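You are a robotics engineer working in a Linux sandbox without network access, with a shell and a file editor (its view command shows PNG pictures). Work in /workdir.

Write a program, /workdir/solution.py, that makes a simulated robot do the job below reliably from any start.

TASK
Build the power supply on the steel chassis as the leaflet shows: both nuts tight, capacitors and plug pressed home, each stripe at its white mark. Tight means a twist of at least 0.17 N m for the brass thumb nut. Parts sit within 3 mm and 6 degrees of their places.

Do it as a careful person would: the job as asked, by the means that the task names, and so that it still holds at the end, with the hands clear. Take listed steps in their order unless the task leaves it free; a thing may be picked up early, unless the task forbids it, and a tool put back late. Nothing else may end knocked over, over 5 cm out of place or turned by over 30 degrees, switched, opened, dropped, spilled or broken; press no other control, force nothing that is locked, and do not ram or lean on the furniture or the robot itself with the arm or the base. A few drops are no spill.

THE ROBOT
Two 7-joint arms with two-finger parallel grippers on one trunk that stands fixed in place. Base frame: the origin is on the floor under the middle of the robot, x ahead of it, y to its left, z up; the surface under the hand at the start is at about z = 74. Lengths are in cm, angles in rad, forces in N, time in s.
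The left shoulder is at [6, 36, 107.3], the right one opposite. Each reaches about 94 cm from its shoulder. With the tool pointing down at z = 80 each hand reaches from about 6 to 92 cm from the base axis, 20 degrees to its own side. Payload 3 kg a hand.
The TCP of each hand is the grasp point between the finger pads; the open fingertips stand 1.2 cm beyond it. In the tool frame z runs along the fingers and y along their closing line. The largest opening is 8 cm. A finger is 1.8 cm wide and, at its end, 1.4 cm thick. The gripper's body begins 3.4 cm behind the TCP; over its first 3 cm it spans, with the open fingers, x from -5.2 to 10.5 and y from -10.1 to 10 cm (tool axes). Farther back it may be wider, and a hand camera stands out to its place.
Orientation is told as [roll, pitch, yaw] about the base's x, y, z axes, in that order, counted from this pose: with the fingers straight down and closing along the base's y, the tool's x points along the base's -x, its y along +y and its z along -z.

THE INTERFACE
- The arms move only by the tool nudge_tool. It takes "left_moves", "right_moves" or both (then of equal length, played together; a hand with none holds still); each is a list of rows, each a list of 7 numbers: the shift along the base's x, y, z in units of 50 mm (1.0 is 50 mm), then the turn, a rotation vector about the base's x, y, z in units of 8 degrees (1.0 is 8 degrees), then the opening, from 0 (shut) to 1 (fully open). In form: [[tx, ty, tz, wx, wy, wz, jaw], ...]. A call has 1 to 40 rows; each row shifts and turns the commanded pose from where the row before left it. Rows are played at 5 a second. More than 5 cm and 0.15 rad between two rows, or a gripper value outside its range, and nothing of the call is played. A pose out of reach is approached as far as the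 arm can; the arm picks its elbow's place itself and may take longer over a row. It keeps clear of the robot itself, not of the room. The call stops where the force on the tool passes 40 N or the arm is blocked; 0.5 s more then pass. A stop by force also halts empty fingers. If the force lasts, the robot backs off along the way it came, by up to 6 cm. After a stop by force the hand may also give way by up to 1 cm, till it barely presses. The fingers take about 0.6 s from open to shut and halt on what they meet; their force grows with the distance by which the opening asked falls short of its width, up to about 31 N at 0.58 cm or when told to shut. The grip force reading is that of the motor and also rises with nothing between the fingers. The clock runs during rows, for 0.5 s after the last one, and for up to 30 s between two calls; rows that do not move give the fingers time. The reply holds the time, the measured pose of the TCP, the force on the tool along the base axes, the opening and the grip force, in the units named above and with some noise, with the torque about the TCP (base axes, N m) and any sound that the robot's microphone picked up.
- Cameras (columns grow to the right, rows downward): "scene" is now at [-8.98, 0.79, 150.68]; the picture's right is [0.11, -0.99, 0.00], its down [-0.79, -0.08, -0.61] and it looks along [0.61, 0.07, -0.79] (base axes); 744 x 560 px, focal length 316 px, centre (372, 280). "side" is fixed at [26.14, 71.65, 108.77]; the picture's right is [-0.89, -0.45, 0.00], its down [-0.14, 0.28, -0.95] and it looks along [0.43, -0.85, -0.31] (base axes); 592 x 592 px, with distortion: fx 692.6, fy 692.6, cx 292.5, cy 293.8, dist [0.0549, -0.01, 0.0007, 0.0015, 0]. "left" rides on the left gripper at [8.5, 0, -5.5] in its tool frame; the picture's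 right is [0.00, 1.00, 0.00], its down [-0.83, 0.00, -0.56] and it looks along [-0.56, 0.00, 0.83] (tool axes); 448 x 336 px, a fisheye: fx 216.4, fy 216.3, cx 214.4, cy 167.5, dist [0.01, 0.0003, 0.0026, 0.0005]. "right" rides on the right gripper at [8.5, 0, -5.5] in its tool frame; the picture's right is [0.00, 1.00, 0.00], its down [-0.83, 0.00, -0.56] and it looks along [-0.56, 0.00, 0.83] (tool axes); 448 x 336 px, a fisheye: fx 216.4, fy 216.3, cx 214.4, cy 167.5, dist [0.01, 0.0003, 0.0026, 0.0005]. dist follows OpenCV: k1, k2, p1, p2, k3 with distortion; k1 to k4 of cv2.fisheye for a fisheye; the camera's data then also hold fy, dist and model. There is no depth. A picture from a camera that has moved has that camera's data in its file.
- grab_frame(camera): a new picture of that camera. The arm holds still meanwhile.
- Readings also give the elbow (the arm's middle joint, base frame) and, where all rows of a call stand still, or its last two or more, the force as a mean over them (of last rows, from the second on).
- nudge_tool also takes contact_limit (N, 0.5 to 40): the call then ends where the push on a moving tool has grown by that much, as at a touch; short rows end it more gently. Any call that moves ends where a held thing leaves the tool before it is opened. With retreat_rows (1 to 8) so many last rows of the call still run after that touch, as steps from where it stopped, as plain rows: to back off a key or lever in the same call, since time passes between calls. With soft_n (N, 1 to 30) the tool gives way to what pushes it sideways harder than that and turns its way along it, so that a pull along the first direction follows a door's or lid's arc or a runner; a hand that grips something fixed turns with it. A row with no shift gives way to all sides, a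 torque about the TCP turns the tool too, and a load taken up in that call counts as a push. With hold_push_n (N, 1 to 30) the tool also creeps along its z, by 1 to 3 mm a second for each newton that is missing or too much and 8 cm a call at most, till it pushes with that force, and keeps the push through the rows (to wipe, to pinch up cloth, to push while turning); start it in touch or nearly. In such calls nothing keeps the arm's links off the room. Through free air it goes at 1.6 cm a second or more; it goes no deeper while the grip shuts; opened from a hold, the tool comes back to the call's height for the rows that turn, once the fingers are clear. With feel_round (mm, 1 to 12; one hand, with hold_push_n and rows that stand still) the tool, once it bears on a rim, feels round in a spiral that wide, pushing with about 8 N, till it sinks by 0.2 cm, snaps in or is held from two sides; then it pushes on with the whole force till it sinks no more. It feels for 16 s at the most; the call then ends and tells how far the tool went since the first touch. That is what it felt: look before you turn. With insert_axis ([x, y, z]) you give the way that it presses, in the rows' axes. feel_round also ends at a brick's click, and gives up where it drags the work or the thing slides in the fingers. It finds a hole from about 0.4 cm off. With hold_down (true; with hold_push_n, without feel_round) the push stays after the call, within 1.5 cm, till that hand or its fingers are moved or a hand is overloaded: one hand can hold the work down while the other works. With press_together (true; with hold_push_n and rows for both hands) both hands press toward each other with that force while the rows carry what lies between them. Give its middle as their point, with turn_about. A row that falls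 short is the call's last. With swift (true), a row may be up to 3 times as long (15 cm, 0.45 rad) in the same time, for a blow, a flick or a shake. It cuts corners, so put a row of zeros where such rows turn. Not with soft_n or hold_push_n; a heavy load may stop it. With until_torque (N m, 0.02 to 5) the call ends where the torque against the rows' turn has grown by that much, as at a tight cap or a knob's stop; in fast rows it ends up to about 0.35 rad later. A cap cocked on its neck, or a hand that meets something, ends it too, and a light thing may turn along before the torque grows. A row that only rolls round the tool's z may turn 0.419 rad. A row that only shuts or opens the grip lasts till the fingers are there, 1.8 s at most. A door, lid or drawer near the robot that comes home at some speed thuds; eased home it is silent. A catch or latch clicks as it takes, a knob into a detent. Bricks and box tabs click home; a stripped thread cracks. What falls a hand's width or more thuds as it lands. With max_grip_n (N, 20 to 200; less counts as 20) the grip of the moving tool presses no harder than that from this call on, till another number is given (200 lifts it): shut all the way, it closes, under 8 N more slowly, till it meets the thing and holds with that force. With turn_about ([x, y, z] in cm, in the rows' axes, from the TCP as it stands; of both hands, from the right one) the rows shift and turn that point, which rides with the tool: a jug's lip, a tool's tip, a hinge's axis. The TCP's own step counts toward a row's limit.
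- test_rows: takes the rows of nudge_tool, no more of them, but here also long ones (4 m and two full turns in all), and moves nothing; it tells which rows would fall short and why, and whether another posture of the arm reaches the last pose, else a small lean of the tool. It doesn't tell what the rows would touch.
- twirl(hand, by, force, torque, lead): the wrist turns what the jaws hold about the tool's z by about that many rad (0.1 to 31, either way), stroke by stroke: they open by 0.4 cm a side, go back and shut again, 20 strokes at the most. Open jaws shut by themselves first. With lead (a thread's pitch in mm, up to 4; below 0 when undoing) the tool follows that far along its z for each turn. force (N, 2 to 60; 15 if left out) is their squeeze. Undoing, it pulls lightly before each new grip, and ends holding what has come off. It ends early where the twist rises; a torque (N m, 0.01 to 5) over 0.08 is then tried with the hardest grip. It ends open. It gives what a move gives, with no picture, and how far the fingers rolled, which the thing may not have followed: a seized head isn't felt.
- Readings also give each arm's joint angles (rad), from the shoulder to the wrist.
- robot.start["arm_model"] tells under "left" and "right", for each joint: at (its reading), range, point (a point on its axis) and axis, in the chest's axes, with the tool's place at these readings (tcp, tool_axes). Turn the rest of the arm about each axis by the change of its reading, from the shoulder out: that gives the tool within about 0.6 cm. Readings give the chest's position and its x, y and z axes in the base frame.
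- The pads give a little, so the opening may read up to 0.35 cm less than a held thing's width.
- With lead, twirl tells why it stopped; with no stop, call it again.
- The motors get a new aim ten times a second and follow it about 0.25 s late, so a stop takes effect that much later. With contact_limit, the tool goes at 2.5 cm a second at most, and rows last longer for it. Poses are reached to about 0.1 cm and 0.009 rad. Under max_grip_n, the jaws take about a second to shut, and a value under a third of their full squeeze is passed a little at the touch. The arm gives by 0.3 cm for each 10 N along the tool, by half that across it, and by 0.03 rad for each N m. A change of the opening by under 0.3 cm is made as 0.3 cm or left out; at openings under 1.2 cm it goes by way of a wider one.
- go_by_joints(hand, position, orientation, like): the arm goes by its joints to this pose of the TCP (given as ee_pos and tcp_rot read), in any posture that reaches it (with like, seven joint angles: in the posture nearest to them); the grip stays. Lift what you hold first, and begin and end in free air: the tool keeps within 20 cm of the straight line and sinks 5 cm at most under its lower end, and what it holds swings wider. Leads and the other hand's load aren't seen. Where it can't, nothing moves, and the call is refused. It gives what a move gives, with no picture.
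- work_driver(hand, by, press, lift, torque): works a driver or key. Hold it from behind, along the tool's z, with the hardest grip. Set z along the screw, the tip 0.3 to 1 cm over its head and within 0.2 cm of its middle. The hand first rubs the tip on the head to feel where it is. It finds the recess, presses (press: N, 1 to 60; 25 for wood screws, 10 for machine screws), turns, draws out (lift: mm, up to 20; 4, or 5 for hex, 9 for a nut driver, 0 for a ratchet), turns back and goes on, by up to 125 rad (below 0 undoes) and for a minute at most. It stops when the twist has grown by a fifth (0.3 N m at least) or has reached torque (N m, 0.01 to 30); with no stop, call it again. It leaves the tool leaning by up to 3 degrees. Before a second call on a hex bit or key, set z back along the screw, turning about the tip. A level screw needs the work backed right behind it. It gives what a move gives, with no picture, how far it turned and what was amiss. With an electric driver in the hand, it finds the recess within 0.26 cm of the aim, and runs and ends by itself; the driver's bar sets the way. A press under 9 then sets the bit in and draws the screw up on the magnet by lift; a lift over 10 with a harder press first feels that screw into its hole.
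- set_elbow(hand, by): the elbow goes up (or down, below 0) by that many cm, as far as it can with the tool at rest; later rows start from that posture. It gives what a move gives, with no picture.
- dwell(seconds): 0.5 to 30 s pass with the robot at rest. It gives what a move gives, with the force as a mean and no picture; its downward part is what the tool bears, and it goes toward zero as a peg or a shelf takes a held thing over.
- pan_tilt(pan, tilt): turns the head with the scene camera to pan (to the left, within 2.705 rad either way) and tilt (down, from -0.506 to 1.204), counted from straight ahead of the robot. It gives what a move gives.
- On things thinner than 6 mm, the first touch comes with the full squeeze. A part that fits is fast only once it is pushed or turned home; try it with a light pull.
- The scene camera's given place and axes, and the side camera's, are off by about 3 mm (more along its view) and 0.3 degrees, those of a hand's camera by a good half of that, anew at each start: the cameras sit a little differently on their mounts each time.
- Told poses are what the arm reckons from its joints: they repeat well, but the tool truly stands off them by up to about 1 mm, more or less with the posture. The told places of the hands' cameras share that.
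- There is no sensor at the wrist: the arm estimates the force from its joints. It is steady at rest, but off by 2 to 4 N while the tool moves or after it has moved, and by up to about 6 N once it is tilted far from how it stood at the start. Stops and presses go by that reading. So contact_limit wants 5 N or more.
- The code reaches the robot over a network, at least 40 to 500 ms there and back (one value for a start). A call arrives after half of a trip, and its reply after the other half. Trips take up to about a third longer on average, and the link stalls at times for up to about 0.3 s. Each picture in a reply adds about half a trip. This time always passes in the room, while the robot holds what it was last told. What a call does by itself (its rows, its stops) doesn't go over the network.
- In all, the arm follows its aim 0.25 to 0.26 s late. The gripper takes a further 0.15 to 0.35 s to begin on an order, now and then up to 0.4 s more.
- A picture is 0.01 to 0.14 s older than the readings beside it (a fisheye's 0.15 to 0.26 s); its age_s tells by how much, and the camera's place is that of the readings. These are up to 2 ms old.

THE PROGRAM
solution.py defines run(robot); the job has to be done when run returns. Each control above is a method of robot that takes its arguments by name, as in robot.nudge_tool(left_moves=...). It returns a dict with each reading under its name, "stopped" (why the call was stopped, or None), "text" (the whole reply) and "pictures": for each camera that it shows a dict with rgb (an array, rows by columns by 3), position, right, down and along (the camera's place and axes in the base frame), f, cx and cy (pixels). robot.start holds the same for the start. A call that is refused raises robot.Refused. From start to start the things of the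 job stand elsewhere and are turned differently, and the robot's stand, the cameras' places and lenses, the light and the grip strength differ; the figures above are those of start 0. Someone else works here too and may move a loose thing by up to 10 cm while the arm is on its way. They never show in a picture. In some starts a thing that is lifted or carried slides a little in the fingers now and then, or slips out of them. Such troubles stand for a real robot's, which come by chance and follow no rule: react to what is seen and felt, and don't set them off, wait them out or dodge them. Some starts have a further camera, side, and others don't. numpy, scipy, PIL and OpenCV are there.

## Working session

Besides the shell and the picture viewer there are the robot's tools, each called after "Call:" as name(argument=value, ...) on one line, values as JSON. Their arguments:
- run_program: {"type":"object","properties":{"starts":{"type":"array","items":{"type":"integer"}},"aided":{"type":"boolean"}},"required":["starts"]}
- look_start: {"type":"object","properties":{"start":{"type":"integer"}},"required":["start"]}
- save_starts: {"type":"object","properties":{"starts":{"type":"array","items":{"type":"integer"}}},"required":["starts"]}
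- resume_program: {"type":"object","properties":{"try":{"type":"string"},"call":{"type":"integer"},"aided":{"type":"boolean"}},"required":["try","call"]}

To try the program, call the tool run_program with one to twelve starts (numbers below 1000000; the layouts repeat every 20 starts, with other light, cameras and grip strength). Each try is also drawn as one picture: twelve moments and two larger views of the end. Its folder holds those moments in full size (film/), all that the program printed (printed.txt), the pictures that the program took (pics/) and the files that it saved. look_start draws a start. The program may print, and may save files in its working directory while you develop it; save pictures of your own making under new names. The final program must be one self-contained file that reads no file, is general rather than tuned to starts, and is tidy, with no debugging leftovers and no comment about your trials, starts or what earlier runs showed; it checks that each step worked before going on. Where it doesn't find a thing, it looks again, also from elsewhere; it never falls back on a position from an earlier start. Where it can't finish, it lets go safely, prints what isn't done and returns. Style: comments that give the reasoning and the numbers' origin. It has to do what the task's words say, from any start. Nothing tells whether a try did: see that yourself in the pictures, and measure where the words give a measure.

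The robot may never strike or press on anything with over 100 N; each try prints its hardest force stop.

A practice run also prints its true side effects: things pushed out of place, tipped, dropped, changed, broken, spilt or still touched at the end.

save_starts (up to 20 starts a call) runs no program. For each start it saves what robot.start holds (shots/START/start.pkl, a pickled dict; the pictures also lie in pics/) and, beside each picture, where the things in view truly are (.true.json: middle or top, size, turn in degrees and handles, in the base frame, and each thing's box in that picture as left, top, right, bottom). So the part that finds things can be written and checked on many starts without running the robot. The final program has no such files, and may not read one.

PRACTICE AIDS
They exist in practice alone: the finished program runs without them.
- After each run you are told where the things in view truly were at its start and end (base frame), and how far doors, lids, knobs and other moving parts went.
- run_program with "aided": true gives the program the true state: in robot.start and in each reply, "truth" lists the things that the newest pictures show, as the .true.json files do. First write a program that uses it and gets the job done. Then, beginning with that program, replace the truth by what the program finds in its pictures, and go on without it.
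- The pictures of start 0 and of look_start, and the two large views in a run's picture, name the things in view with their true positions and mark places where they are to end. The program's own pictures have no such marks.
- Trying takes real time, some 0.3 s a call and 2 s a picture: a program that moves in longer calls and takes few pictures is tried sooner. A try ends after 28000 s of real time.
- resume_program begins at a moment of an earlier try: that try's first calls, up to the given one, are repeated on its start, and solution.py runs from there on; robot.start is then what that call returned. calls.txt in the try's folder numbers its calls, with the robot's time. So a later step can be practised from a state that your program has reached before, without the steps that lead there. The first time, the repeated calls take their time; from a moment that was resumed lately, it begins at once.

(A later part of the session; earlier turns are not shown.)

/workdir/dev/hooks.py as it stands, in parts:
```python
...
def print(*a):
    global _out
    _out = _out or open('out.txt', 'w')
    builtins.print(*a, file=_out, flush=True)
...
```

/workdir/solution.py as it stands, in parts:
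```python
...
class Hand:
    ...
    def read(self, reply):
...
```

View /workdir/runs/034_start2017/film.png

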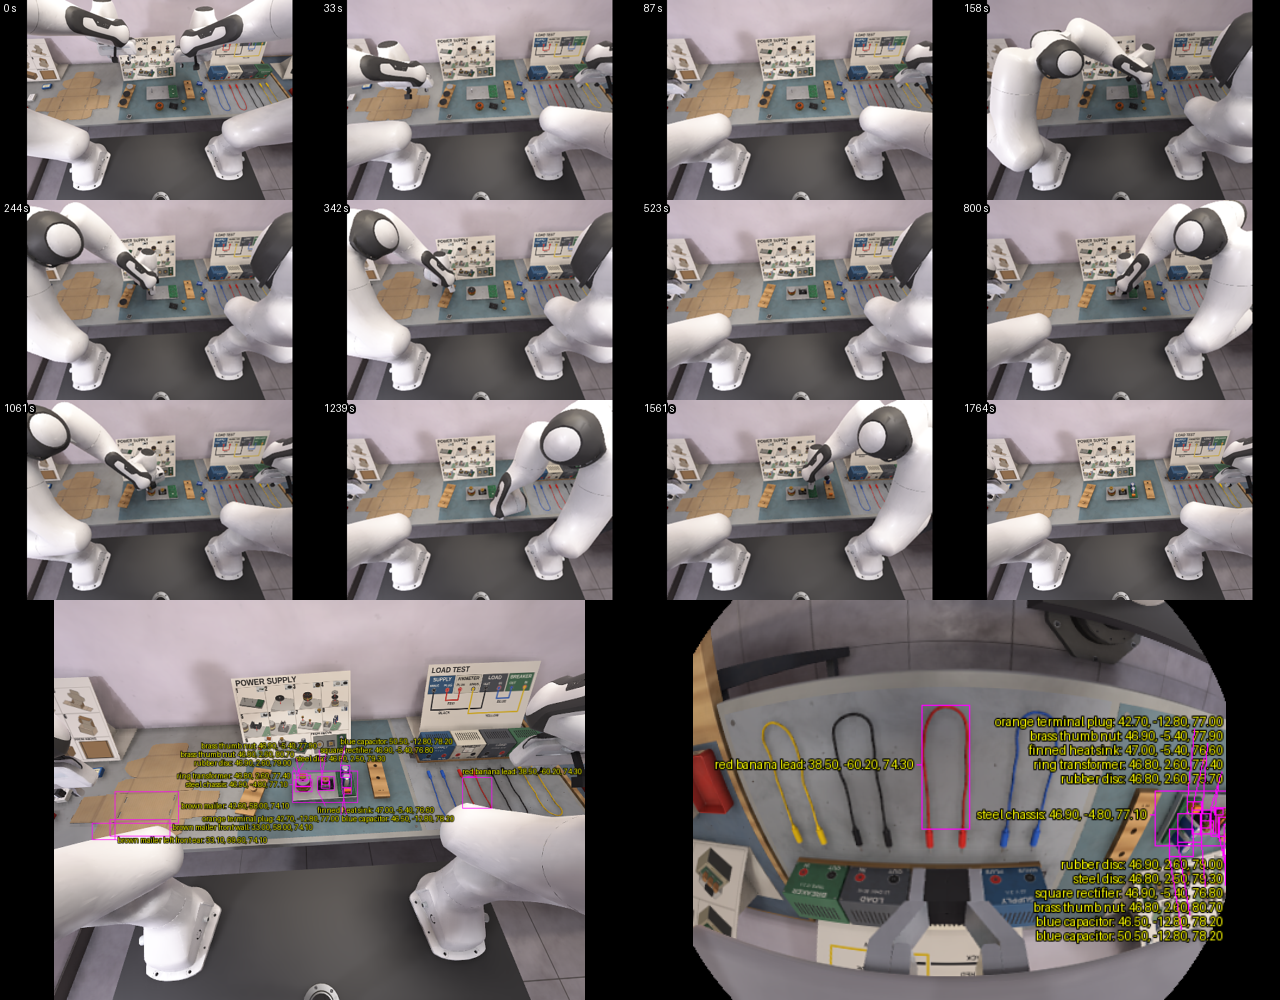

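Call:
run_program(starts=[3100,3101,3102,3103,3104,3105,3106,3107,3108,3109])

```text
start 3100: the program ran to its end; ended at 1449 s after 731 calls; force stops 0; side effects: none; picture: runs/035_start3100/film.png
truly, at the start (base frame, cm): steel chassis middle [62.3, 5.0, 77.1], turned -90.0 degrees; rubber disc middle [48.7, 24.7, 76.3], turned 93.0 degrees; rubber disc middle [55.7, 25.1, 76.3], turned 93.0 degrees; steel disc middle [62.7, 25.5, 76.3], turned 93.0 degrees; ring transformer middle [46.1, 9.7, 75.5], turned 179.0 degrees; finned heat sink middle [46.8, -9.2, 75.0], turned -24.0 degrees; square rectifier middle [72.7, 6.7, 74.9], turned -143.0 degrees; brass thumb nut middle [53.7, -10.7, 75.2], turned -25.0 degrees; brass thumb nut middle [48.7, -20.5, 75.2], turned 108.0 degrees; blue capacitor middle [69.6, -27.3, 75.5], turned -69.0 degrees; blue capacitor middle [55.4, -24.2, 75.5], turned -167.0 degrees; orange terminal plug middle [61.2, -12.2, 75.9], turned 92.0 degrees; peg board middle [55.7, 25.1, 75.3], turned -87.0 degrees; blue banana plug middle [65.7, -35.6, 74.6], turned 90.0 degrees; brown mailer right inner wall middle [57.5, 47.1, 74.1], turned to 0.0 degrees (shut 90.0, open 0.0); blue banana lead middle [53.5, -38.2, 74.3]
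truly, at the end (base frame, cm): steel chassis middle [62.1, 5.0, 77.1], turned -90.0 degrees; rubber disc middle [62.1, 12.4, 79.0], turned 93.0 degrees; rubber disc middle [62.1, 12.5, 75.7], turned 78.0 degrees; steel disc middle [62.0, 12.4, 79.3], turned 78.0 degrees; ring transformer middle [62.1, 12.4, 77.4], turned -167.0 degrees; finned heat sink middle [62.0, 4.4, 76.6], turned -90.0 degrees; square rectifier middle [62.1, 4.4, 76.8], turned 90.0 degrees; brass thumb nut middle [62.1, 4.4, 77.9], turned -24.0 degrees; brass thumb nut middle [62.1, 12.4, 80.7], turned 89.0 degrees; blue capacitor middle [61.6, -3.0, 78.2], turned 90.0 degrees; blue capacitor middle [65.6, -3.0, 78.2], turned 90.0 degrees; orange terminal plug middle [57.8, -2.9, 77.0], turned 90.0 degrees; brown mailer right front ear middle [48.1, 56.4, 74.1], turned to -0.0 degrees (shut 90.0, open 0.0); brown mailer front wall middle [48.0, 68.0, 74.1], turned to -0.0 degrees (shut 90.0, open 0.0); red banana lead middle [53.5, -50.2, 74.3]; brown mailer left front ear middle [48.1, 79.7, 74.1], turned to -0.0 degrees (shut 90.0, open 0.0)
truly, parts that move: brown mailer right inner wall turns from 90 (shut) to 0 (open) degrees: 0 at the start, 0 to 0 on the way, 0 at the end; brown mailer right front ear turns from 90 (shut) to 0 (open) degrees: -0 at the start, -0 to -0 on the way, -0 at the end; brown mailer front wall turns from 90 (shut) to 0 (open) degrees: -0 at the start, -0 to -0 on the way, -0 at the end; brown mailer left front ear turns from 90 (shut) to 0 (open) degrees: -0 at the start, -0 to -0 on the way, -0 at the end; brown mailer right wall top turns from 90 (shut) to 0 (open) degrees: 0 at the start, 0 to 0 on the way, 0 at the end; brown mailer right outer wall turns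 from 90 (shut) to 0 (open) degrees: -0 at the start, -0 to -0 on the way, -0 at the end
The power supply is built.

start 3101: the program ran to its end; ended at 1764 s after 835 calls; force stops 0; side effects: none; picture: runs/035_start3101/film.png
truly, at the start (base frame, cm): steel chassis middle [58.7, -3.3, 77.1], turned -99.0 degrees; rubber disc middle [50.2, 21.0, 76.3], turned 81.0 degrees; rubber disc middle [57.1, 19.9, 76.3], turned 81.0 degrees; steel disc middle [64.0, 18.8, 76.3], turned 81.0 degrees; ring transformer middle [41.2, 16.4, 75.5], turned -178.0 degrees; finned heat sink middle [41.5, -8.7, 75.0], turned -37.0 degrees; square rectifier middle [43.2, -16.4, 74.9], turned -65.0 degrees; brass thumb nut middle [38.7, -21.3, 75.2], turned 95.0 degrees; brass thumb nut middle [40.1, -27.7, 75.2], turned -154.0 degrees; blue capacitor middle [53.4, -34.2, 75.5], turned -135.0 degrees; blue capacitor middle [60.0, -24.2, 77.2], turned 86.0 degrees; orange terminal plug middle [47.7, -25.2, 74.7], turned 173.0 degrees; peg board middle [57.1, 19.9, 75.3], turned -99.0 degrees; leaflet middle [80.9, 0.1, 87.3], turned -93.0 degrees; capacitor block middle [60.0, -24.2, 74.7], turned -94.0 degrees; blue banana lead middle [48.5, -48.2, 74.3]
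truly, at the end (base frame, cm): steel chassis middle [58.7, -3.3, 77.1], turned -99.0 degrees; rubber disc middle [59.8, 4.0, 79.0], turned 72.0 degrees; rubber disc middle [59.8, 4.0, 75.7], turned 72.0 degrees; steel disc middle [59.7, 4.1, 79.3], turned 66.0 degrees; ring transformer middle [59.8, 4.0, 77.4], turned -172.0 degrees; finned heat sink middle [58.5, -3.9, 76.6], turned -99.0 degrees; square rectifier middle [58.5, -3.9, 76.8], turned -99.0 degrees; brass thumb nut middle [58.6, -3.9, 77.9], turned 69.0 degrees; brass thumb nut middle [59.8, 4.0, 80.7], turned -164.0 degrees; blue capacitor middle [57.0, -11.1, 78.2], turned 81.0 degrees; blue capacitor middle [60.9, -11.7, 78.2], turned 81.0 degrees; orange terminal plug middle [53.2, -10.5, 77.0], turned 81.0 degrees; brown mailer front wall middle [43.0, 58.0, 74.1], turned to -0.0 degrees (shut 90.0, open 0.0); brown mailer left front ear middle [43.1, 69.7, 74.1], turned to -0.0 degrees (shut 90.0, open 0.0); red banana lead middle [48.5, -60.2, 74.3]; brown mailer right front ear middle [43.1, 46.4, 74.1], turned to -0.0 degrees (shut 90.0, open 0.0)
truly, parts that move: brown mailer front wall turns from 90 (shut) to 0 (open) degrees: -0 at the start, -0 to -0 on the way, -0 at the end; brown mailer left front ear turns from 90 (shut) to 0 (open) degrees: -0 at the start, -0 to -0 on the way, -0 at the end; brown mailer right front ear turns from 90 (shut) to 0 (open) degrees: -0 at the start, -0 to -0 on the way, -0 at the end; brown mailer right inner wall turns from 90 (shut) to 0 (open) degrees: 0 at the start, 0 to 0 on the way, 0 at the end; brown mailer right wall top turns from 90 (shut) to 0 (open) degrees: 0 at the start, 0 to 0 on the way, 0 at the end; brown mailer right outer wall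 turns from 90 (shut) to 0 (open) degrees: -0 at the start, -0 to -0 on the way, -0 at the end
Setback: the thumb nut slipped out.
Setback: the plug slipped out.
The power supply is built.

start 3102: the program ran to its end; ended at 1695 s after 837 calls; force stops 0; side effects: none; picture: runs/035_start3102/film.png
truly, at the start (base frame, cm): steel chassis middle [52.3, 5.0, 77.1], turned -90.0 degrees; rubber disc middle [41.3, 30.8, 76.3], turned 74.0 degrees; rubber disc middle [48.0, 28.9, 76.3], turned 74.0 degrees; steel disc middle [54.7, 27.0, 76.3], turned 74.0 degrees; ring transformer middle [37.7, 12.0, 75.5], turned 76.0 degrees; finned heat sink middle [41.8, -22.8, 75.0], turned 13.0 degrees; square rectifier middle [41.4, -2.8, 74.9], turned -133.0 degrees; brass thumb nut middle [40.4, -13.3, 75.2], turned -164.0 degrees; brass thumb nut middle [30.5, -15.8, 75.2], turned 19.0 degrees; blue capacitor middle [62.0, -22.3, 75.5], turned -30.0 degrees; blue capacitor middle [52.1, -24.7, 75.5], turned 123.0 degrees; orange terminal plug middle [39.6, -8.4, 74.7], turned -179.0 degrees; peg board middle [48.0, 28.9, 75.3], turned -106.0 degrees; capacitor block middle [54.3, -15.5, 74.7], turned -90.0 degrees; blue banana plug middle [55.7, -35.6, 74.6], turned 90.0 degrees; brown mailer right inner wall middle [47.5, 47.1, 74.1], turned to 0.0 degrees (shut 90.0, open 0.0)
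truly, at the end (base frame, cm): steel chassis middle [51.7, 5.1, 77.1], turned -91.0 degrees; rubber disc middle [51.8, 12.4, 79.0], turned 58.0 degrees; rubber disc middle [51.8, 12.4, 75.7], turned 59.0 degrees; steel disc middle [51.9, 12.5, 79.3], turned 59.0 degrees; ring transformer middle [51.8, 12.5, 77.4], turned 91.0 degrees; finned heat sink middle [51.7, 4.4, 76.6], turned 89.0 degrees; square rectifier middle [51.7, 4.4, 76.8], turned -91.0 degrees; brass thumb nut middle [51.7, 4.5, 77.9], turned 169.0 degrees; brass thumb nut middle [51.8, 12.5, 80.7], turned 28.0 degrees; blue capacitor middle [51.0, -2.9, 78.2], turned 89.0 degrees; blue capacitor middle [55.1, -3.0, 78.2], turned 89.0 degrees; orange terminal plug middle [47.2, -2.8, 77.0], turned 89.0 degrees; brown mailer right front ear middle [38.1, 56.4, 74.1], turned to -0.0 degrees (shut 90.0, open 0.0); brown mailer front wall middle [38.0, 68.0, 74.1], turned to -0.0 degrees (shut 90.0, open 0.0); red banana lead middle [43.5, -50.2, 74.3]; brown mailer right outer wall middle [47.5, 55.0, 74.1], turned to -0.0 degrees (shut 90.0, open 0.0)
truly, parts that move: brown mailer right inner wall turns from 90 (shut) to 0 (open) degrees: 0 at the start, 0 to 0 on the way, 0 at the end; brown mailer right front ear turns from 90 (shut) to 0 (open) degrees: -0 at the start, -0 to -0 on the way, -0 at the end; brown mailer front wall turns from 90 (shut) to 0 (open) degrees: -0 at the start, -0 to -0 on the way, -0 at the end; brown mailer right outer wall turns from 90 (shut) to 0 (open) degrees: -0 at the start, -0 to -0 on the way, -0 at the end; brown mailer right wall top turns from 90 (shut) to 0 (open) degrees: 0 at the start, 0 to 0 on the way, 0 at the end
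The power supply is built.

start 3103: the program ran to its end; ended at 2092 s after 919 calls; force stops 1, the hardest at 40 N; side effects: none; picture: runs/035_start3103/film.png
truly, at the start (base frame, cm): steel chassis middle [47.3, 5.0, 77.1], turned -90.0 degrees; rubber disc middle [41.5, 25.4, 76.3], turned 116.0 degrees; rubber disc middle [47.8, 28.5, 76.3], turned 116.0 degrees; steel disc middle [54.0, 31.6, 76.3], turned 116.0 degrees; ring transformer middle [29.6, 21.0, 75.5], turned 1.0 degrees; finned heat sink middle [32.7, -2.7, 75.0], turned 160.0 degrees; square rectifier middle [59.1, 15.5, 74.9], turned -75.0 degrees; brass thumb nut middle [36.9, -13.3, 75.2], turned -169.0 degrees; brass thumb nut middle [31.1, -11.4, 75.2], turned 117.0 degrees; blue capacitor middle [57.5, -12.9, 77.2], turned 83.0 degrees; blue capacitor middle [52.2, -22.0, 75.5], turned 139.0 degrees; orange terminal plug middle [39.3, -24.6, 74.7], turned 152.0 degrees; capacitor block middle [51.6, -12.2, 74.7], turned -97.0 degrees; leaflet middle [74.6, 8.4, 87.3], turned -90.0 degrees; peg board middle [47.8, 28.5, 75.3], turned -64.0 degrees; blue banana plug middle [50.7, -35.6, 74.6], turned 90.0 degrees
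truly, at the end (base frame, cm): steel chassis middle [46.7, 5.4, 77.1], turned -90.0 degrees; rubber disc middle [46.6, 12.8, 75.7], turned 71.0 degrees; rubber disc middle [46.7, 12.8, 79.0], turned 71.0 degrees; steel disc middle [46.7, 12.8, 79.3], turned 86.0 degrees; ring transformer middle [46.6, 12.8, 77.4], turned -29.0 degrees; finned heat sink middle [46.6, 4.8, 76.6], turned -90.0 degrees; square rectifier middle [46.7, 4.8, 76.8], turned -180.0 degrees; brass thumb nut middle [46.7, 12.8, 80.7], turned 53.0 degrees; brass thumb nut middle [46.7, 4.8, 77.9], turned 119.0 degrees; blue capacitor middle [46.2, -2.6, 78.2], turned 90.0 degrees; blue capacitor middle [50.2, -2.6, 78.2], turned 90.0 degrees; orange terminal plug middle [42.3, -2.6, 77.0], turned 90.0 degrees; brown mailer right front ear middle [33.1, 56.4, 74.1], turned to -0.0 degrees (shut 90.0, open 0.0); brown mailer front wall middle [33.0, 68.0, 74.1], turned to -0.0 degrees (shut 90.0, open 0.0); red banana lead middle [38.5, -50.2, 74.3]; brown mailer right outer wall middle [42.5, 55.0, 74.1], turned to -0.0 degrees (shut 90.0, open 0.0)
truly, parts that move: brown mailer right front ear turns from 90 (shut) to 0 (open) degrees: -0 at the start, -0 to -0 on the way, -0 at the end; brown mailer front wall turns from 90 (shut) to 0 (open) degrees: -0 at the start, -0 to -0 on the way, -0 at the end; brown mailer right outer wall turns from 90 (shut) to 0 (open) degrees: -0 at the start, -0 to -0 on the way, -0 at the end; brown mailer right inner wall turns from 90 (shut) to 0 (open) degrees: 0 at the start, 0 to 0 on the way, 0 at the end; brown mailer right wall top turns from 90 (shut) to 0 (open) degrees: 0 at the start, 0 to 0 on the way, 0 at the end; brown mailer right back ear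 turns from 90 (shut) to 0 (open) degrees: 0 at the start, 0 to 0 on the way, 0 at the end
Setback: the thumb nut is not where it was.
The power supply is built.

start 3104: the program ran to its end; ended at 1641 s after 826 calls; force stops 0; side effects: none; picture: runs/035_start3104/film.png
truly, at the start (base frame, cm): steel chassis middle [50.1, -1.3, 77.1], turned 80.0 degrees; rubber disc middle [41.3, 27.6, 76.3], turned 73.0 degrees; rubber disc middle [48.0, 25.6, 76.3], turned 73.0 degrees; steel disc middle [54.7, 23.5, 76.3], turned 73.0 degrees; ring transformer middle [32.6, 12.2, 75.5], turned -43.0 degrees; finned heat sink middle [36.7, 0.2, 75.0], turned -98.0 degrees; square rectifier middle [32.9, 22.2, 74.9], turned 12.0 degrees; brass thumb nut middle [36.2, -7.4, 75.2], turned 108.0 degrees; brass thumb nut middle [29.6, -20.4, 75.2], turned -23.0 degrees; blue capacitor middle [56.2, -19.7, 77.2], turned 92.0 degrees; blue capacitor middle [56.7, -29.0, 75.5], turned 123.0 degrees; orange terminal plug middle [38.3, -15.1, 74.7], turned 107.0 degrees; peg board middle [48.0, 25.6, 75.3], turned -107.0 degrees; capacitor block middle [50.2, -19.9, 74.7], turned -88.0 degrees; leaflet middle [71.1, 2.1, 87.3], turned -88.0 degrees; brown mailer right inner wall middle [42.5, 42.1, 74.1], turned to 0.0 degrees (shut 90.0, open 0.0)
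truly, at the end (base frame, cm): steel chassis middle [50.0, -1.4, 77.1], turned 80.0 degrees; rubber disc middle [48.7, -8.7, 79.0], turned 33.0 degrees; rubber disc middle [48.7, -8.7, 75.7], turned 62.0 degrees; steel disc middle [48.8, -8.6, 79.3], turned 48.0 degrees; ring transformer middle [48.8, -8.6, 77.4], turned -67.0 degrees; finned heat sink middle [50.0, -0.8, 76.6], turned -100.0 degrees; square rectifier middle [50.1, -0.7, 76.8], turned -10.0 degrees; brass thumb nut middle [50.1, -0.8, 77.9], turned 74.0 degrees; brass thumb nut middle [48.7, -8.7, 80.7], turned -36.0 degrees; blue capacitor middle [51.9, 6.4, 78.2], turned -100.0 degrees; blue capacitor middle [47.9, 7.1, 78.2], turned -100.0 degrees; orange terminal plug middle [55.6, 5.8, 77.0], turned -100.0 degrees; brown mailer front wall middle [33.0, 63.0, 74.1], turned to -0.0 degrees (shut 90.0, open 0.0); red banana lead middle [38.5, -55.2, 74.3]; brown mailer right front ear middle [33.1, 51.4, 74.1], turned to -0.0 degrees (shut 90.0, open 0.0); brown mailer middle [42.5, 63.0, 74.1], turned -90.0 degrees
truly, parts that move: brown mailer right inner wall turns from 90 (shut) to 0 (open) degrees: 0 at the start, 0 to 0 on the way, 0 at the end; brown mailer front wall turns from 90 (shut) to 0 (open) degrees: -0 at the start, -0 to -0 on the way, -0 at the end; brown mailer right front ear turns from 90 (shut) to 0 (open) degrees: -0 at the start, -0 to -0 on the way, -0 at the end; brown mailer left front ear turns from 90 (shut) to 0 (open) degrees: -0 at the start, -0 to -0 on the way, -0 at the end; brown mailer right wall top turns from 90 (shut) to 0 (open) degrees: 0 at the start, 0 to 0 on the way, 0 at the end; brown mailer right outer wall turns from 90 (shut) to 0 (open) degrees: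 -0 at the start, -0 to -0 on the way, -0 at the end
Setback: there is no room to set the rubber disc down as it is held.
The power supply is built.

start 3105: the program ran to its end; ended at 1821 s after 851 calls; force stops 0; side effects: none; picture: runs/035_start3105/film.png
truly, at the start (base frame, cm): steel chassis middle [51.4, 4.7, 77.1], turned -169.0 degrees; rubber disc middle [40.2, 27.4, 76.3], turned 82.0 degrees; rubber disc middle [47.2, 26.4, 76.3], turned 82.0 degrees; steel disc middle [54.1, 25.5, 76.3], turned 82.0 degrees; ring transformer middle [37.2, -10.6, 75.5], turned -161.0 degrees; finned heat sink middle [28.8, 17.7, 75.0], turned 111.0 degrees; square rectifier middle [61.6, -7.9, 74.9], turned 91.0 degrees; brass thumb nut middle [30.8, -0.7, 75.2], turned -65.0 degrees; brass thumb nut middle [38.1, -30.1, 75.2], turned -15.0 degrees; blue capacitor middle [55.1, -10.4, 75.5], turned 101.0 degrees; blue capacitor middle [49.7, -28.5, 75.5], turned -140.0 degrees; orange terminal plug middle [43.5, -20.5, 75.9], turned 90.0 degrees; peg board middle [47.2, 26.4, 75.3], turned -98.0 degrees; capacitor block middle [49.3, -20.5, 74.7], turned -90.0 degrees; brown mailer right inner wall middle [42.6, 42.1, 74.1], turned to 0.0 degrees (shut 90.0, open 0.0); brown mailer right wall top middle [42.6, 46.0, 74.1], turned to 0.0 degrees (shut 90.0, open 0.0)
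truly, at the end (base frame, cm): steel chassis middle [51.4, 4.8, 77.1], turned -168.0 degrees; rubber disc middle [58.6, 6.3, 79.0], turned 64.0 degrees; rubber disc middle [58.6, 6.3, 75.7], turned 64.0 degrees; steel disc middle [58.7, 6.3, 79.3], turned 63.0 degrees; ring transformer middle [58.6, 6.3, 77.4], turned -162.0 degrees; finned heat sink middle [50.9, 4.6, 76.6], turned 12.0 degrees; square rectifier middle [50.9, 4.7, 76.8], turned 102.0 degrees; brass thumb nut middle [50.8, 4.7, 77.9], turned -101.0 degrees; brass thumb nut middle [58.6, 6.3, 80.7], turned -32.0 degrees; blue capacitor middle [43.5, 3.7, 78.2], turned 12.0 degrees; blue capacitor middle [44.3, -0.2, 78.2], turned 12.0 degrees; orange terminal plug middle [42.7, 7.4, 77.0], turned 12.0 degrees; brown mailer front wall middle [33.0, 63.0, 74.1], turned to -0.0 degrees (shut 90.0, open 0.0); red banana lead middle [38.5, -55.2, 74.3]; brown mailer right front ear middle [33.1, 51.4, 74.1], turned to -0.0 degrees (shut 90.0, open 0.0); brown mailer middle [42.6, 63.0, 74.1], turned -90.0 degrees
truly, parts that move: brown mailer right inner wall turns from 90 (shut) to 0 (open) degrees: 0 at the start, 0 to 0 on the way, 0 at the end; brown mailer right wall top turns from 90 (shut) to 0 (open) degrees: 0 at the start, 0 to 0 on the way, 0 at the end; brown mailer front wall turns from 90 (shut) to 0 (open) degrees: -0 at the start, -0 to -0 on the way, -0 at the end; brown mailer right front ear turns from 90 (shut) to 0 (open) degrees: -0 at the start, -0 to -0 on the way, -0 at the end; brown mailer left front ear turns from 90 (shut) to 0 (open) degrees: -0 at the start, -0 to -0 on the way, -0 at the end; brown mailer right outer wall turns from 90 (shut) to 0 (open) degrees: -0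 at the start, -0 to -0 on the way, -0 at the end
Setback: the hand met something.
Setback: the thumb nut slipped out.
The power supply is built.

start 3106: the program ran to its end; ended at 1610 s after 686 calls; force stops 0; side effects: none; picture: runs/035_start3106/film.png
truly, at the start (base frame, cm): steel chassis middle [56.5, 12.5, 77.1], turned -15.0 degrees; rubber disc middle [47.4, 27.9, 76.3], turned 87.0 degrees; rubber disc middle [54.3, 27.6, 76.3], turned 87.0 degrees; steel disc middle [61.3, 27.3, 76.3], turned 87.0 degrees; ring transformer middle [52.1, -2.1, 75.5], turned 34.0 degrees; finned heat sink middle [62.8, -8.4, 75.0], turned -58.0 degrees; square rectifier middle [34.7, -19.7, 74.9], turned -79.0 degrees; brass thumb nut middle [39.7, -0.6, 75.2], turned 79.0 degrees; brass thumb nut middle [35.2, -5.7, 75.2], turned 129.0 degrees; blue capacitor middle [60.7, -20.1, 77.2], turned 89.0 degrees; blue capacitor middle [54.7, -20.0, 77.2], turned 89.0 degrees; orange terminal plug middle [49.7, -9.7, 74.7], turned -117.0 degrees; peg board middle [54.3, 27.6, 75.3], turned -93.0 degrees; capacitor block middle [54.7, -20.0, 74.7], turned -91.0 degrees; leaflet middle [80.0, 5.0, 87.3], turned -90.0 degrees; brown mailer right inner wall middle [47.6, 47.1, 74.1], turned to 0.0 degrees (shut 90.0, open 0.0)
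truly, at the end (base frame, cm): steel chassis middle [55.9, 12.7, 77.1], turned -15.0 degrees; rubber disc middle [48.8, 14.5, 75.7], turned 72.0 degrees; rubber disc middle [48.8, 14.5, 79.0], turned 73.0 degrees; steel disc middle [48.9, 14.5, 79.3], turned 72.0 degrees; ring transformer middle [48.8, 14.5, 77.4], turned 49.0 degrees; finned heat sink middle [56.5, 12.5, 76.6], turned -14.0 degrees; square rectifier middle [56.5, 12.5, 76.8], turned -14.0 degrees; brass thumb nut middle [56.5, 12.5, 77.9], turned 81.0 degrees; brass thumb nut middle [48.8, 14.5, 80.7], turned 125.0 degrees; blue capacitor middle [64.6, 14.0, 78.2], turned 165.0 degrees; blue capacitor middle [63.6, 10.2, 78.2], turned 165.0 degrees; orange terminal plug middle [62.6, 6.5, 77.0], turned 165.0 degrees; brown mailer right front ear middle [38.1, 56.4, 74.1], turned to -0.0 degrees (shut 90.0, open 0.0); brown mailer front wall middle [38.0, 68.0, 74.1], turned to -0.0 degrees (shut 90.0, open 0.0); red banana lead middle [43.5, -50.2, 74.3]; brown mailer right outer wall middle [47.6, 55.0, 74.1], turned to -0.0 degrees (shut 90.0, open 0.0)
truly, parts that move: brown mailer right inner wall turns from 90 (shut) to 0 (open) degrees: 0 at the start, 0 to 0 on the way, 0 at the end; brown mailer right front ear turns from 90 (shut) to 0 (open) degrees: -0 at the start, -0 to -0 on the way, -0 at the end; brown mailer front wall turns from 90 (shut) to 0 (open) degrees: -0 at the start, -0 to -0 on the way, -0 at the end; brown mailer right outer wall turns from 90 (shut) to 0 (open) degrees: -0 at the start, -0 to -0 on the way, -0 at the end; brown mailer right wall top turns from 90 (shut) to 0 (open) degrees: 0 at the start, 0 to 0 on the way, 0 at the end
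The power supply is built.

start 3107: the program ran to its end; ended at 1584 s after 767 calls; force stops 0; side effects: none; picture: runs/035_start3107/film.png
truly, at the start (base frame, cm): steel chassis middle [57.3, 0.0, 77.1], turned -90.0 degrees; rubber disc middle [43.0, 21.2, 76.3], turned 95.0 degrees; rubber disc middle [50.0, 21.9, 76.3], turned 95.0 degrees; steel disc middle [57.0, 22.5, 76.3], turned 95.0 degrees; ring transformer middle [45.8, -9.6, 75.5], turned -16.0 degrees; finned heat sink middle [48.1, -32.0, 75.0], turned -52.0 degrees; square rectifier middle [68.9, -10.0, 74.9], turned -115.0 degrees; brass thumb nut middle [40.4, -20.0, 75.2], turned 51.0 degrees; brass thumb nut middle [41.1, -28.6, 75.2], turned 25.0 degrees; blue capacitor middle [70.6, -26.9, 75.5], turned 177.0 degrees; blue capacitor middle [58.2, -30.7, 75.5], turned -139.0 degrees; orange terminal plug middle [49.1, -18.9, 75.9], turned 95.0 degrees; peg board middle [50.0, 21.9, 75.3], turned -85.0 degrees; blue banana plug middle [60.7, -40.6, 74.6], turned 90.0 degrees; capacitor block middle [54.9, -18.4, 74.7], turned -85.0 degrees; blue banana plug middle [60.7, -45.8, 74.6], turned 90.0 degrees
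truly, at the end (base frame, cm): steel chassis middle [57.3, -0.1, 77.1], turned -89.0 degrees; rubber disc middle [57.2, 7.2, 79.0], turned 95.0 degrees; rubber disc middle [57.2, 7.3, 75.7], turned 66.0 degrees; steel disc middle [57.2, 7.3, 79.3], turned 81.0 degrees; ring transformer middle [57.2, 7.3, 77.4], turned 30.0 degrees; finned heat sink middle [57.2, -0.7, 76.6], turned -90.0 degrees; square rectifier middle [57.3, -0.7, 76.8], turned 0.0 degrees; brass thumb nut middle [57.3, -0.7, 77.9], turned 30.0 degrees; brass thumb nut middle [57.2, 7.3, 80.7], turned 19.0 degrees; blue capacitor middle [60.9, -8.1, 78.2], turned 91.0 degrees; blue capacitor middle [56.9, -8.1, 78.2], turned 91.0 degrees; orange terminal plug middle [53.1, -8.1, 77.0], turned 91.0 degrees; brown mailer front wall middle [43.0, 63.0, 74.1], turned to -0.0 degrees (shut 90.0, open 0.0); brown mailer right front ear middle [43.1, 51.4, 74.1], turned to -0.0 degrees (shut 90.0, open 0.0); red banana lead middle [48.5, -55.2, 74.3]; brown mailer left front ear middle [43.1, 74.7, 74.1], turned to -0.0 degrees (shut 90.0, open 0.0)
truly, parts that move: brown mailer front wall turns from 90 (shut) to 0 (open) degrees: -0 at the start, -0 to -0 on the way, -0 at the end; brown mailer right front ear turns from 90 (shut) to 0 (open) degrees: -0 at the start, -0 to -0 on the way, -0 at the end; brown mailer left front ear turns from 90 (shut) to 0 (open) degrees: -0 at the start, -0 to -0 on the way, -0 at the end; brown mailer right inner wall turns from 90 (shut) to 0 (open) degrees: 0 at the start, 0 to 0 on the way, 0 at the end; brown mailer right wall top turns from 90 (shut) to 0 (open) degrees: 0 at the start, 0 to 0 on the way, 0 at the end; brown mailer right outer wall turns from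 90 (shut) to 0 (open) degrees: -0 at the start, -0 to -0 on the way, -0 at the end
Setback: the capacitor has moved.
The power supply is built.

start 3108: the program ran to its end; ended at 1720 s after 721 calls; force stops 1, the hardest at 40 N; side effects: none; picture: runs/035_start3108/film.png
truly, at the start (base frame, cm): steel chassis middle [45.0, 8.6, 77.1], turned 85.0 degrees; rubber disc middle [40.1, 26.3, 76.3], turned 103.0 degrees; rubber disc middle [46.9, 27.9, 76.3], turned 103.0 degrees; steel disc middle [53.7, 29.5, 76.3], turned 103.0 degrees; ring transformer middle [31.0, 1.5, 75.5], turned -177.0 degrees; finned heat sink middle [31.3, 17.2, 75.0], turned 79.0 degrees; square rectifier middle [55.9, 1.4, 74.9], turned -177.0 degrees; brass thumb nut middle [31.7, -10.6, 75.2], turned 126.0 degrees; brass thumb nut middle [39.6, -8.7, 75.2], turned -153.0 degrees; blue capacitor middle [51.5, -18.6, 77.2], turned 99.0 degrees; blue capacitor middle [45.5, -19.5, 77.2], turned 99.0 degrees; orange terminal plug middle [51.5, -6.5, 74.7], turned 91.0 degrees; capacitor block middle [45.5, -19.5, 74.7], turned -81.0 degrees; peg board middle [46.9, 27.9, 75.3], turned -77.0 degrees; blue banana plug middle [50.7, -35.6, 74.6], turned 90.0 degrees; blue banana plug middle [50.7, -40.8, 74.6], turned 90.0 degrees
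truly, at the end (base frame, cm): steel chassis middle [44.9, 8.4, 77.1], turned 86.0 degrees; rubber disc middle [44.4, 0.9, 75.7], turned 54.0 degrees; rubber disc middle [44.3, 0.9, 79.0], turned 54.0 degrees; steel disc middle [44.4, 1.0, 79.3], turned 69.0 degrees; ring transformer middle [44.3, 1.0, 77.4], turned -167.0 degrees; finned heat sink middle [45.0, 9.0, 76.6], turned 85.0 degrees; square rectifier middle [44.9, 9.0, 76.8], turned -95.0 degrees; brass thumb nut middle [44.3, 1.0, 80.7], turned 85.0 degrees; brass thumb nut middle [45.0, 9.0, 77.9], turned 168.0 degrees; blue capacitor middle [46.1, 16.3, 78.2], turned -94.0 degrees; blue capacitor middle [42.1, 16.6, 78.2], turned -94.0 degrees; orange terminal plug middle [49.8, 16.0, 77.0], turned -94.0 degrees; brown mailer right front ear middle [33.1, 56.4, 74.1], turned to -0.0 degrees (shut 90.0, open 0.0); brown mailer front wall middle [33.0, 68.0, 74.1], turned to -0.0 degrees (shut 90.0, open 0.0); red banana lead middle [38.5, -50.2, 74.3]; brown mailer right outer wall middle [42.6, 55.0, 74.1], turned to -0.0 degrees (shut 90.0, open 0.0)
truly, parts that move: brown mailer right front ear turns from 90 (shut) to 0 (open) degrees: -0 at the start, -0 to -0 on the way, -0 at the end; brown mailer front wall turns from 90 (shut) to 0 (open) degrees: -0 at the start, -0 to -0 on the way, -0 at the end; brown mailer right outer wall turns from 90 (shut) to 0 (open) degrees: -0 at the start, -0 to -0 on the way, -0 at the end; brown mailer right inner wall turns from 90 (shut) to 0 (open) degrees: 0 at the start, 0 to 0 on the way, 0 at the end; brown mailer right wall top turns from 90 (shut) to 0 (open) degrees: 0 at the start, 0 to 0 on the way, 0 at the end; brown mailer right back ear turns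 from 90 (shut) to 0 (open) degrees: 0 at the start, 0 to 0 on the way, 0 at the end
The power supply is built.

start 3109: the program ran to its end; ended at 1574 s after 811 calls; force stops 0; side effects: none; picture: runs/035_start3109/film.png
truly, at the start (base frame, cm): steel chassis middle [47.3, -5.0, 77.1], turned -90.0 degrees; rubber disc middle [41.9, 15.7, 76.3], turned 121.0 degrees; rubber disc middle [47.9, 19.3, 76.3], turned 121.0 degrees; steel disc middle [53.9, 22.9, 76.3], turned 121.0 degrees; ring transformer middle [32.0, 4.7, 75.5], turned 89.0 degrees; finned heat sink middle [33.3, -6.7, 75.0], turned -145.0 degrees; square rectifier middle [58.4, -14.6, 74.9], turned -161.0 degrees; brass thumb nut middle [33.0, -21.9, 75.2], turned -165.0 degrees; brass thumb nut middle [38.1, -19.4, 75.2], turned 86.0 degrees; blue capacitor middle [61.0, -35.6, 75.5], turned 80.0 degrees; blue capacitor middle [50.9, -35.4, 75.5], turned -139.0 degrees; orange terminal plug middle [38.1, -34.2, 74.7], turned -125.0 degrees; peg board middle [47.9, 19.3, 75.3], turned -59.0 degrees; leaflet middle [73.2, -4.5, 87.3], turned -90.0 degrees; capacitor block middle [49.3, -25.5, 74.7], turned -90.0 degrees; blue banana plug middle [50.7, -45.6, 74.6], turned 90.0 degrees
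truly, at the end (base frame, cm): steel chassis middle [47.1, -4.8, 77.1], turned -90.0 degrees; rubber disc middle [47.1, 2.6, 75.7], turned 121.0 degrees; rubber disc middle [47.1, 2.7, 79.0], turned 121.0 degrees; steel disc middle [47.1, 2.7, 79.3], turned 106.0 degrees; ring transformer middle [47.0, 2.7, 77.4], turned 74.0 degrees; finned heat sink middle [47.1, -5.4, 76.6], turned -90.0 degrees; square rectifier middle [47.1, -5.3, 76.8], turned -90.0 degrees; brass thumb nut middle [47.0, 2.6, 80.7], turned 160.0 degrees; brass thumb nut middle [47.1, -5.4, 77.9], turned 66.0 degrees; blue capacitor middle [46.6, -12.8, 78.2], turned 90.0 degrees; blue capacitor middle [50.6, -12.8, 78.2], turned 90.0 degrees; orange terminal plug middle [42.8, -12.8, 77.0], turned 90.0 degrees; brown mailer front wall middle [33.0, 58.0, 74.1], turned to -0.0 degrees (shut 90.0, open 0.0); red banana lead middle [38.5, -60.2, 74.3]; brown mailer left front ear middle [33.1, 69.7, 74.1], turned to -0.0 degrees (shut 90.0, open 0.0); brown mailer middle [42.5, 58.0, 74.1], turned -90.0 degrees
truly, parts that move: brown mailer front wall turns from 90 (shut) to 0 (open) degrees: -0 at the start, -0 to -0 on the way, -0 at the end; brown mailer left front ear turns from 90 (shut) to 0 (open) degrees: -0 at the start, -0 to -0 on the way, -0 at the end; brown mailer right front ear turns from 90 (shut) to 0 (open) degrees: -0 at the start, -0 to -0 on the way, -0 at the end; brown mailer right inner wall turns from 90 (shut) to 0 (open) degrees: 0 at the start, 0 to 0 on the way, 0 at the end; brown mailer right wall top turns from 90 (shut) to 0 (open) degrees: 0 at the start, 0 to 0 on the way, 0 at the end; brown mailer right outer wall turns from 90 (shut) to 0 (open) degrees: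 -0 at the start, -0 to -0 on the way, -0 at the end; brown mailer right back ear turns from 90 (shut) to 0 (open) degrees: 0 at the start, 0 to 0 on the way, 0 at the end
The power supply is built.
```

```bash
cd /workdir && cmp solution.py old/solution_v2.py && echo same; ls runs/035_start3105; for r in 034_start2015 034_start2017 035_start3103 035_start3108; do echo == $r; grep -niE "force" runs/$r/calls.txt | cut -c1-220 | head -5; done; head -c 900 runs/035_start3105/calls.txt
```

```text
same
calls.txt
film
film.png
pics
printed.txt
solution.py
== 034_start2015
== 034_start2017
== 035_start3103
== 035_start3108
1 3.7 s nudge_tool
2 5.0 s set_elbow
3 6.5 s nudge_tool
4 8.9 s nudge_tool
5 10.2 s dwell
6 10.4 s grab_frame
7 13.4 s nudge_tool
8 14.6 s dwell
9 14.9 s grab_frame
10 17.7 s nudge_tool
11 18.9 s dwell
12 19.2 s grab_frame
13 21.9 s nudge_tool
14 23.2 s dwell
15 23.4 s grab_frame
16 27.1 s nudge_tool
17 28.4 s set_elbow
18 29.9 s nudge_tool
19 31.2 s set_elbow
20 32.8 s nudge_tool
21 35.9 s nudge_tool
22 37.2 s dwell
23 37.4 s grab_frame
24 40.1 s nudge_tool
25 41.4 s dwell
26 41.7 s grab_frame
27 44.8 s nudge_tool
28 46.0 s dwell
29 46.3 s grab_frame
30 49.0 s nudge_tool
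31 50.3 s dwell
32 50.5 s grab_frame
33 54.8 s nudge_tool
34 56.0 s dwell
35 56.2 s grab_frame
36 59.9 s nudge_tool
37 61.2 s set_elbow
38 62.8 s nudge_tool
39 64.0 s dwell
40 64.3 s grab_frame
41 67.6 s nudge_tool
42 68.8 s dwell
43 69.1 s grab_frame
44 73.2 s nudge_tool
45 74.8 s set_elbow
46 76.3 s nudge_tool
47 77.5
```

```bash
cd /workdir && grep -nE "open\(|pickle|truth|trace\(|skip\(|print\(|import |TODO|start [0-9]|trial" solution.py | cut -c1-150; python3 - <<'E'
import ast,re
src=open('/workdir/solution.py').read(); t=ast.parse(src)
names=set()
for n in ast.walk(t):
    if isinstance(n,(ast.FunctionDef,ast.ClassDef)): names.add(n.name)
for n in t.body:
    if isinstance(n,ast.Assign):
        for x in n.targets:
            names|={m.id for m in ast.walk(x) if isinstance(m,ast.Name)}
    if isinstance(n,(ast.Import,ast.ImportFrom)):
        names|={a.asname or a.name for a in n.names}
print('used once only:',[n for n in names if len(re.findall(r'\b'+n+r'\b',src))<2])
E
```

```text
16:from collections import namedtuple
17:from contextlib import suppress
18:from copy import copy
19:from functools import lru_cache, partial
20:from itertools import islice, product
22:import cv2
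23:import numpy as np
24:from numpy.linalg import inv, norm
25:from scipy.optimize import least_squares
26:from scipy.spatial.transform import Rotation
167:def board_print():
182:def block_print():
190:    return [box("wood", 2.8, 8.5, (0, BLOCK_TOP)), *block_print()[1:]]
1178:def fit_print(kind, guesses, view, spread=(0.04, 0.04, 0.05, 0, 0, 0.02)):
1184:    face, *marks = board_print() if kind is CHASSIS else block_print()
1452:        found = fit_print(base.kind, [base.pose, guess], self.staged(view, base, base.pose), **options)
1945:        fits = [[fit_print(BLOCK, [fit_outline(BLOCK, pose, view), pose], view) for view in views]
2244:                print(f"Setback: {setback}.")
2263:        print("Not fitted: " + ", ".join(kind.name for kind, _ in todo) if todo else "The power supply is built.")
used once only: []
```

```bash
cd /workdir && for s in 3101 3103 3104 3105 3107; do echo == $s; python3 - <<E
L=[l.split() for l in open('runs/035_start$s/calls.txt')]
for i,l in enumerate(L[:-1]):
    if l[3]=='dwell' and L[i+1][3]!='grab_frame':
        print(' '.join(f"{x[0]}:{x[3][:5]}@{x[1]}" for x in L[i-7:i+5]))
E
done; ls runs/035_start3105/pics | head -8; ls runs/035_start3105/pics | wc -l; ls runs/035_start3105/pics | tail -3
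```

```text
== 3101
320:nudge@512.7 321:nudge@514.4 322:nudge@516.0 323:dwell@517.2 324:grab_@517.4 325:nudge@519.3 326:nudge@523.3 327:dwell@525.0 328:nudge@526.6 329:nudge@528.8 330:nudge@534.7 331:set_e@536.5
519:nudge@1166.5 520:nudge@1168.2 521:nudge@1169.8 522:dwell@1171.1 523:grab_@1171.3 524:nudge@1173.2 525:nudge@1179.6 526:dwell@1181.3 527:nudge@1183.0 528:nudge@1185.1 529:nudge@1190.6 530:set_e@1191.8
== 3103
310:grab_@607.0 311:nudge@612.8 312:dwell@614.2 313:grab_@614.7 314:nudge@618.5 315:dwell@619.9 316:grab_@620.3 317:dwell@622.5 318:nudge@624.9 319:nudge@631.5 320:set_e@633.3 321:nudge@635.0
== 3104
93:dwell@167.7 94:grab_@167.8 95:nudge@169.5 96:nudge@177.8 97:nudge@179.2 98:dwell@180.2 99:grab_@180.3 100:dwell@182.2 101:nudge@183.8 102:nudge@190.5 103:nudge@191.7 104:nudge@198.5
== 3105
128:nudge@245.3 129:dwell@246.5 130:grab_@246.8 131:nudge@249.7 132:nudge@256.7 133:nudge@258.1 134:nudge@259.6 135:dwell@261.4 136:nudge@263.1 137:nudge@270.1 138:nudge@273.8 139:nudge@275.4
444:nudge@925.8 445:nudge@927.3 446:nudge@928.9 447:dwell@930.1 448:grab_@930.4 449:nudge@932.3 450:nudge@939.0 451:dwell@940.8 452:nudge@942.4 453:nudge@944.5 454:nudge@951.1 455:dwell@952.3
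== 3107
647:grab_@1363.7 648:nudge@1369.2 649:dwell@1370.4 650:grab_@1370.6 651:nudge@1374.2 652:dwell@1375.3 653:grab_@1375.5 654:dwell@1377.7 655:nudge@1379.7 656:nudge@1383.4 657:dwell@1384.5 658:grab_@1384.7
000_left.json
000_left.png
000_right.json
000_right.png
000_scene.json
000_scene.png
000_side.json
000_side.png
350
906_right.png
909_right.json
909_right.png
```

```bash
cd /workdir && cat > tmp/mont.py <<'E'
import sys,glob,cv2,numpy as np,os
rows=[]
for spec in sys.argv[1:]:
    run,a,b=spec.split(':')
    fs=[f for f in sorted(glob.glob(f'runs/{run}/pics/*.png')) if int(a)<=int(os.path.basename(f).split('_')[0])<=int(b)]
    print(run,[os.path.basename(f) for f in fs])
    ims=[]
    for f in fs[:4]:
        im=cv2.imread(f); im=cv2.resize(im,(448,336))
        cv2.putText(im,run[-4:]+' '+os.path.basename(f),(5,18),0,0.55,(0,255,255),1); ims.append(im)
    while len(ims)<4: ims.append(np.zeros((336,448,3),np.uint8))
    rows.append(np.hstack(ims))
cv2.imwrite('tmp/m.png',np.vstack(rows))
E
python3 tmp/mont.py 035_start3103:298:317 035_start3104:88:112 035_start3105:124:148
```

```text
035_start3103 ['298_left.png', '305_left.png', '308_left.png', '311_left.png', '315_left.png']
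035_start3104 ['088_right.png', '094_right.png', '099_left.png', '103_left.png', '107_left.png']
035_start3105 ['124_left.png', '133_left.png', '136_left.png', '140_left.png', '143_left.png', '146_left.png']
```

View /workdir/tmp/m.png

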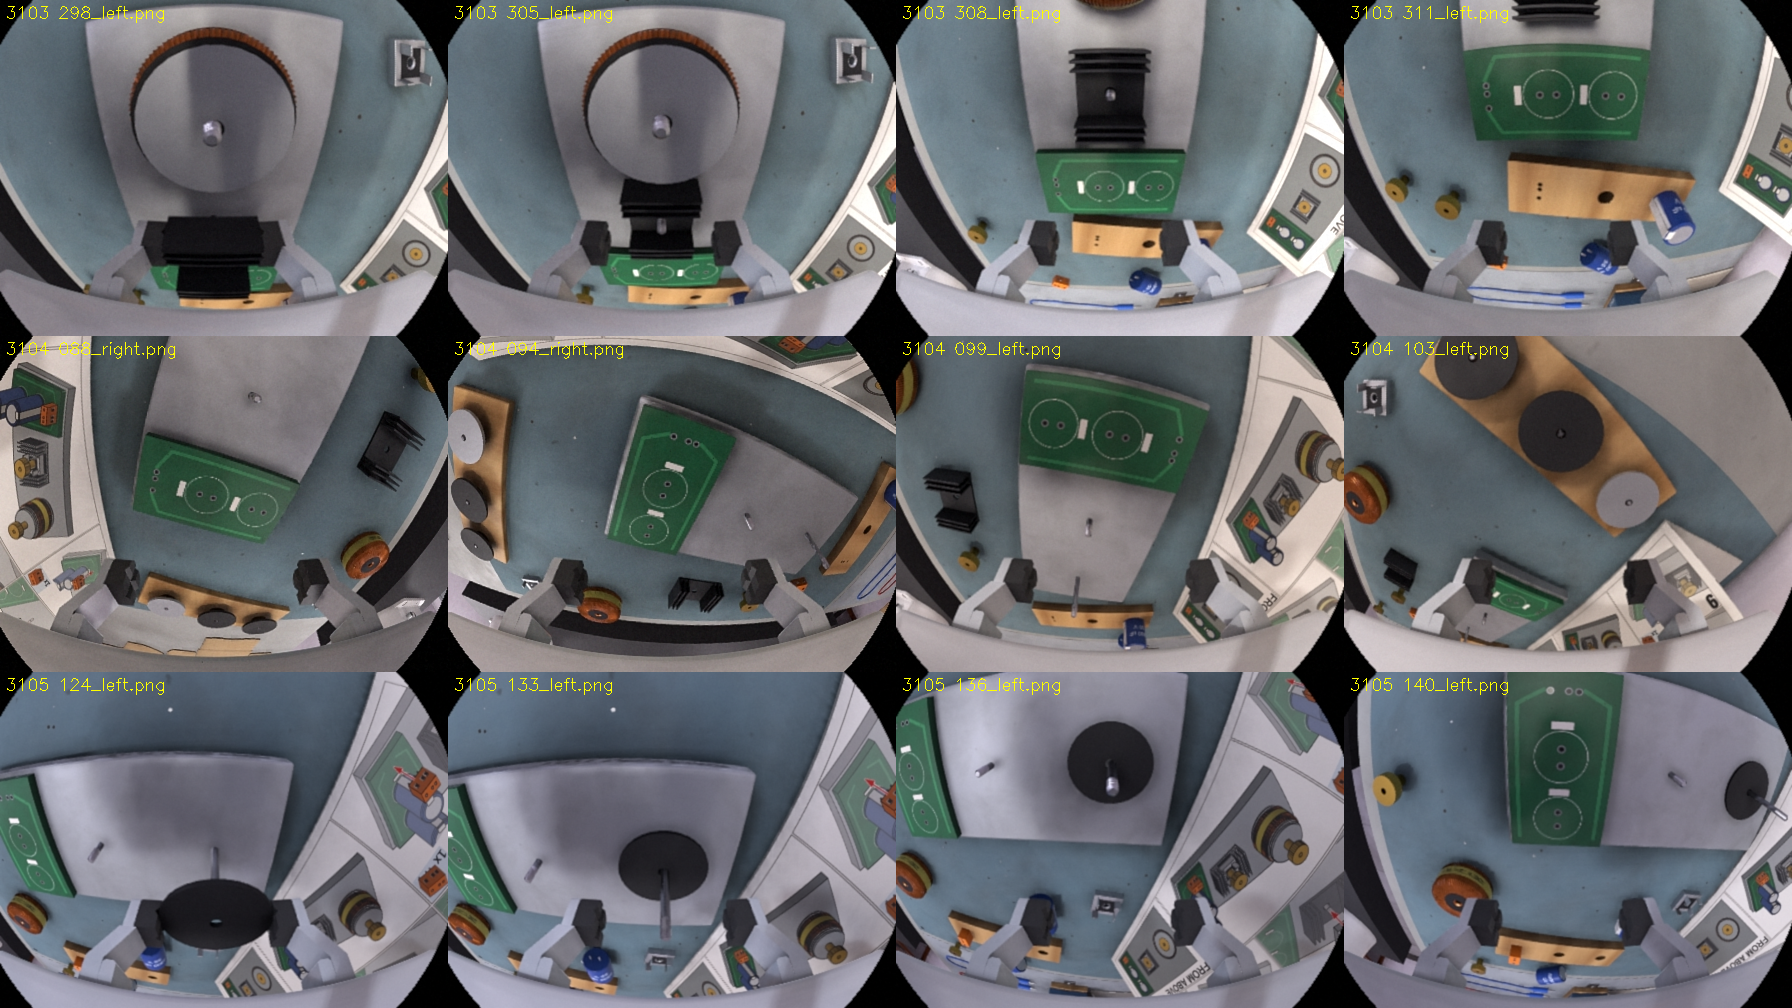

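```bash
cd /workdir && cat > tmp/mont.py <<'E'
import sys,glob,cv2,numpy as np,os
rows=[]
for spec in sys.argv[1:]:
    run,at,before=spec.split(':')
    grabs=[int(l.split()[0]) for l in open(f'runs/{run}/calls.txt') if 'grab_frame' in l]
    fs=sorted((f for f in glob.glob(f'runs/{run}/pics/*.png') if not os.path.basename(f).startswith('000')),key=lambda f:int(os.path.basename(f).split('_')[0]))
    print(run,len(grabs),len(fs))
    k=sum(g<int(at) for g in grabs)-int(before)
    ims=[]
    for g,f in list(zip(grabs,fs))[k:k+4]:
        im=cv2.imread(f); cv2.putText(im,f'{run[-4:]} call {g}',(5,18),0,0.55,(0,255,255),1); ims.append(im)
    rows.append(np.hstack(ims))
cv2.imwrite('tmp/m.png',np.vstack(rows))
E
python3 tmp/mont.py 035_start3103:317:2 035_start3104:100:2 035_start3105:135:2
```

```text
035_start3103 177 177
035_start3104 162 162
035_start3105 171 171
```

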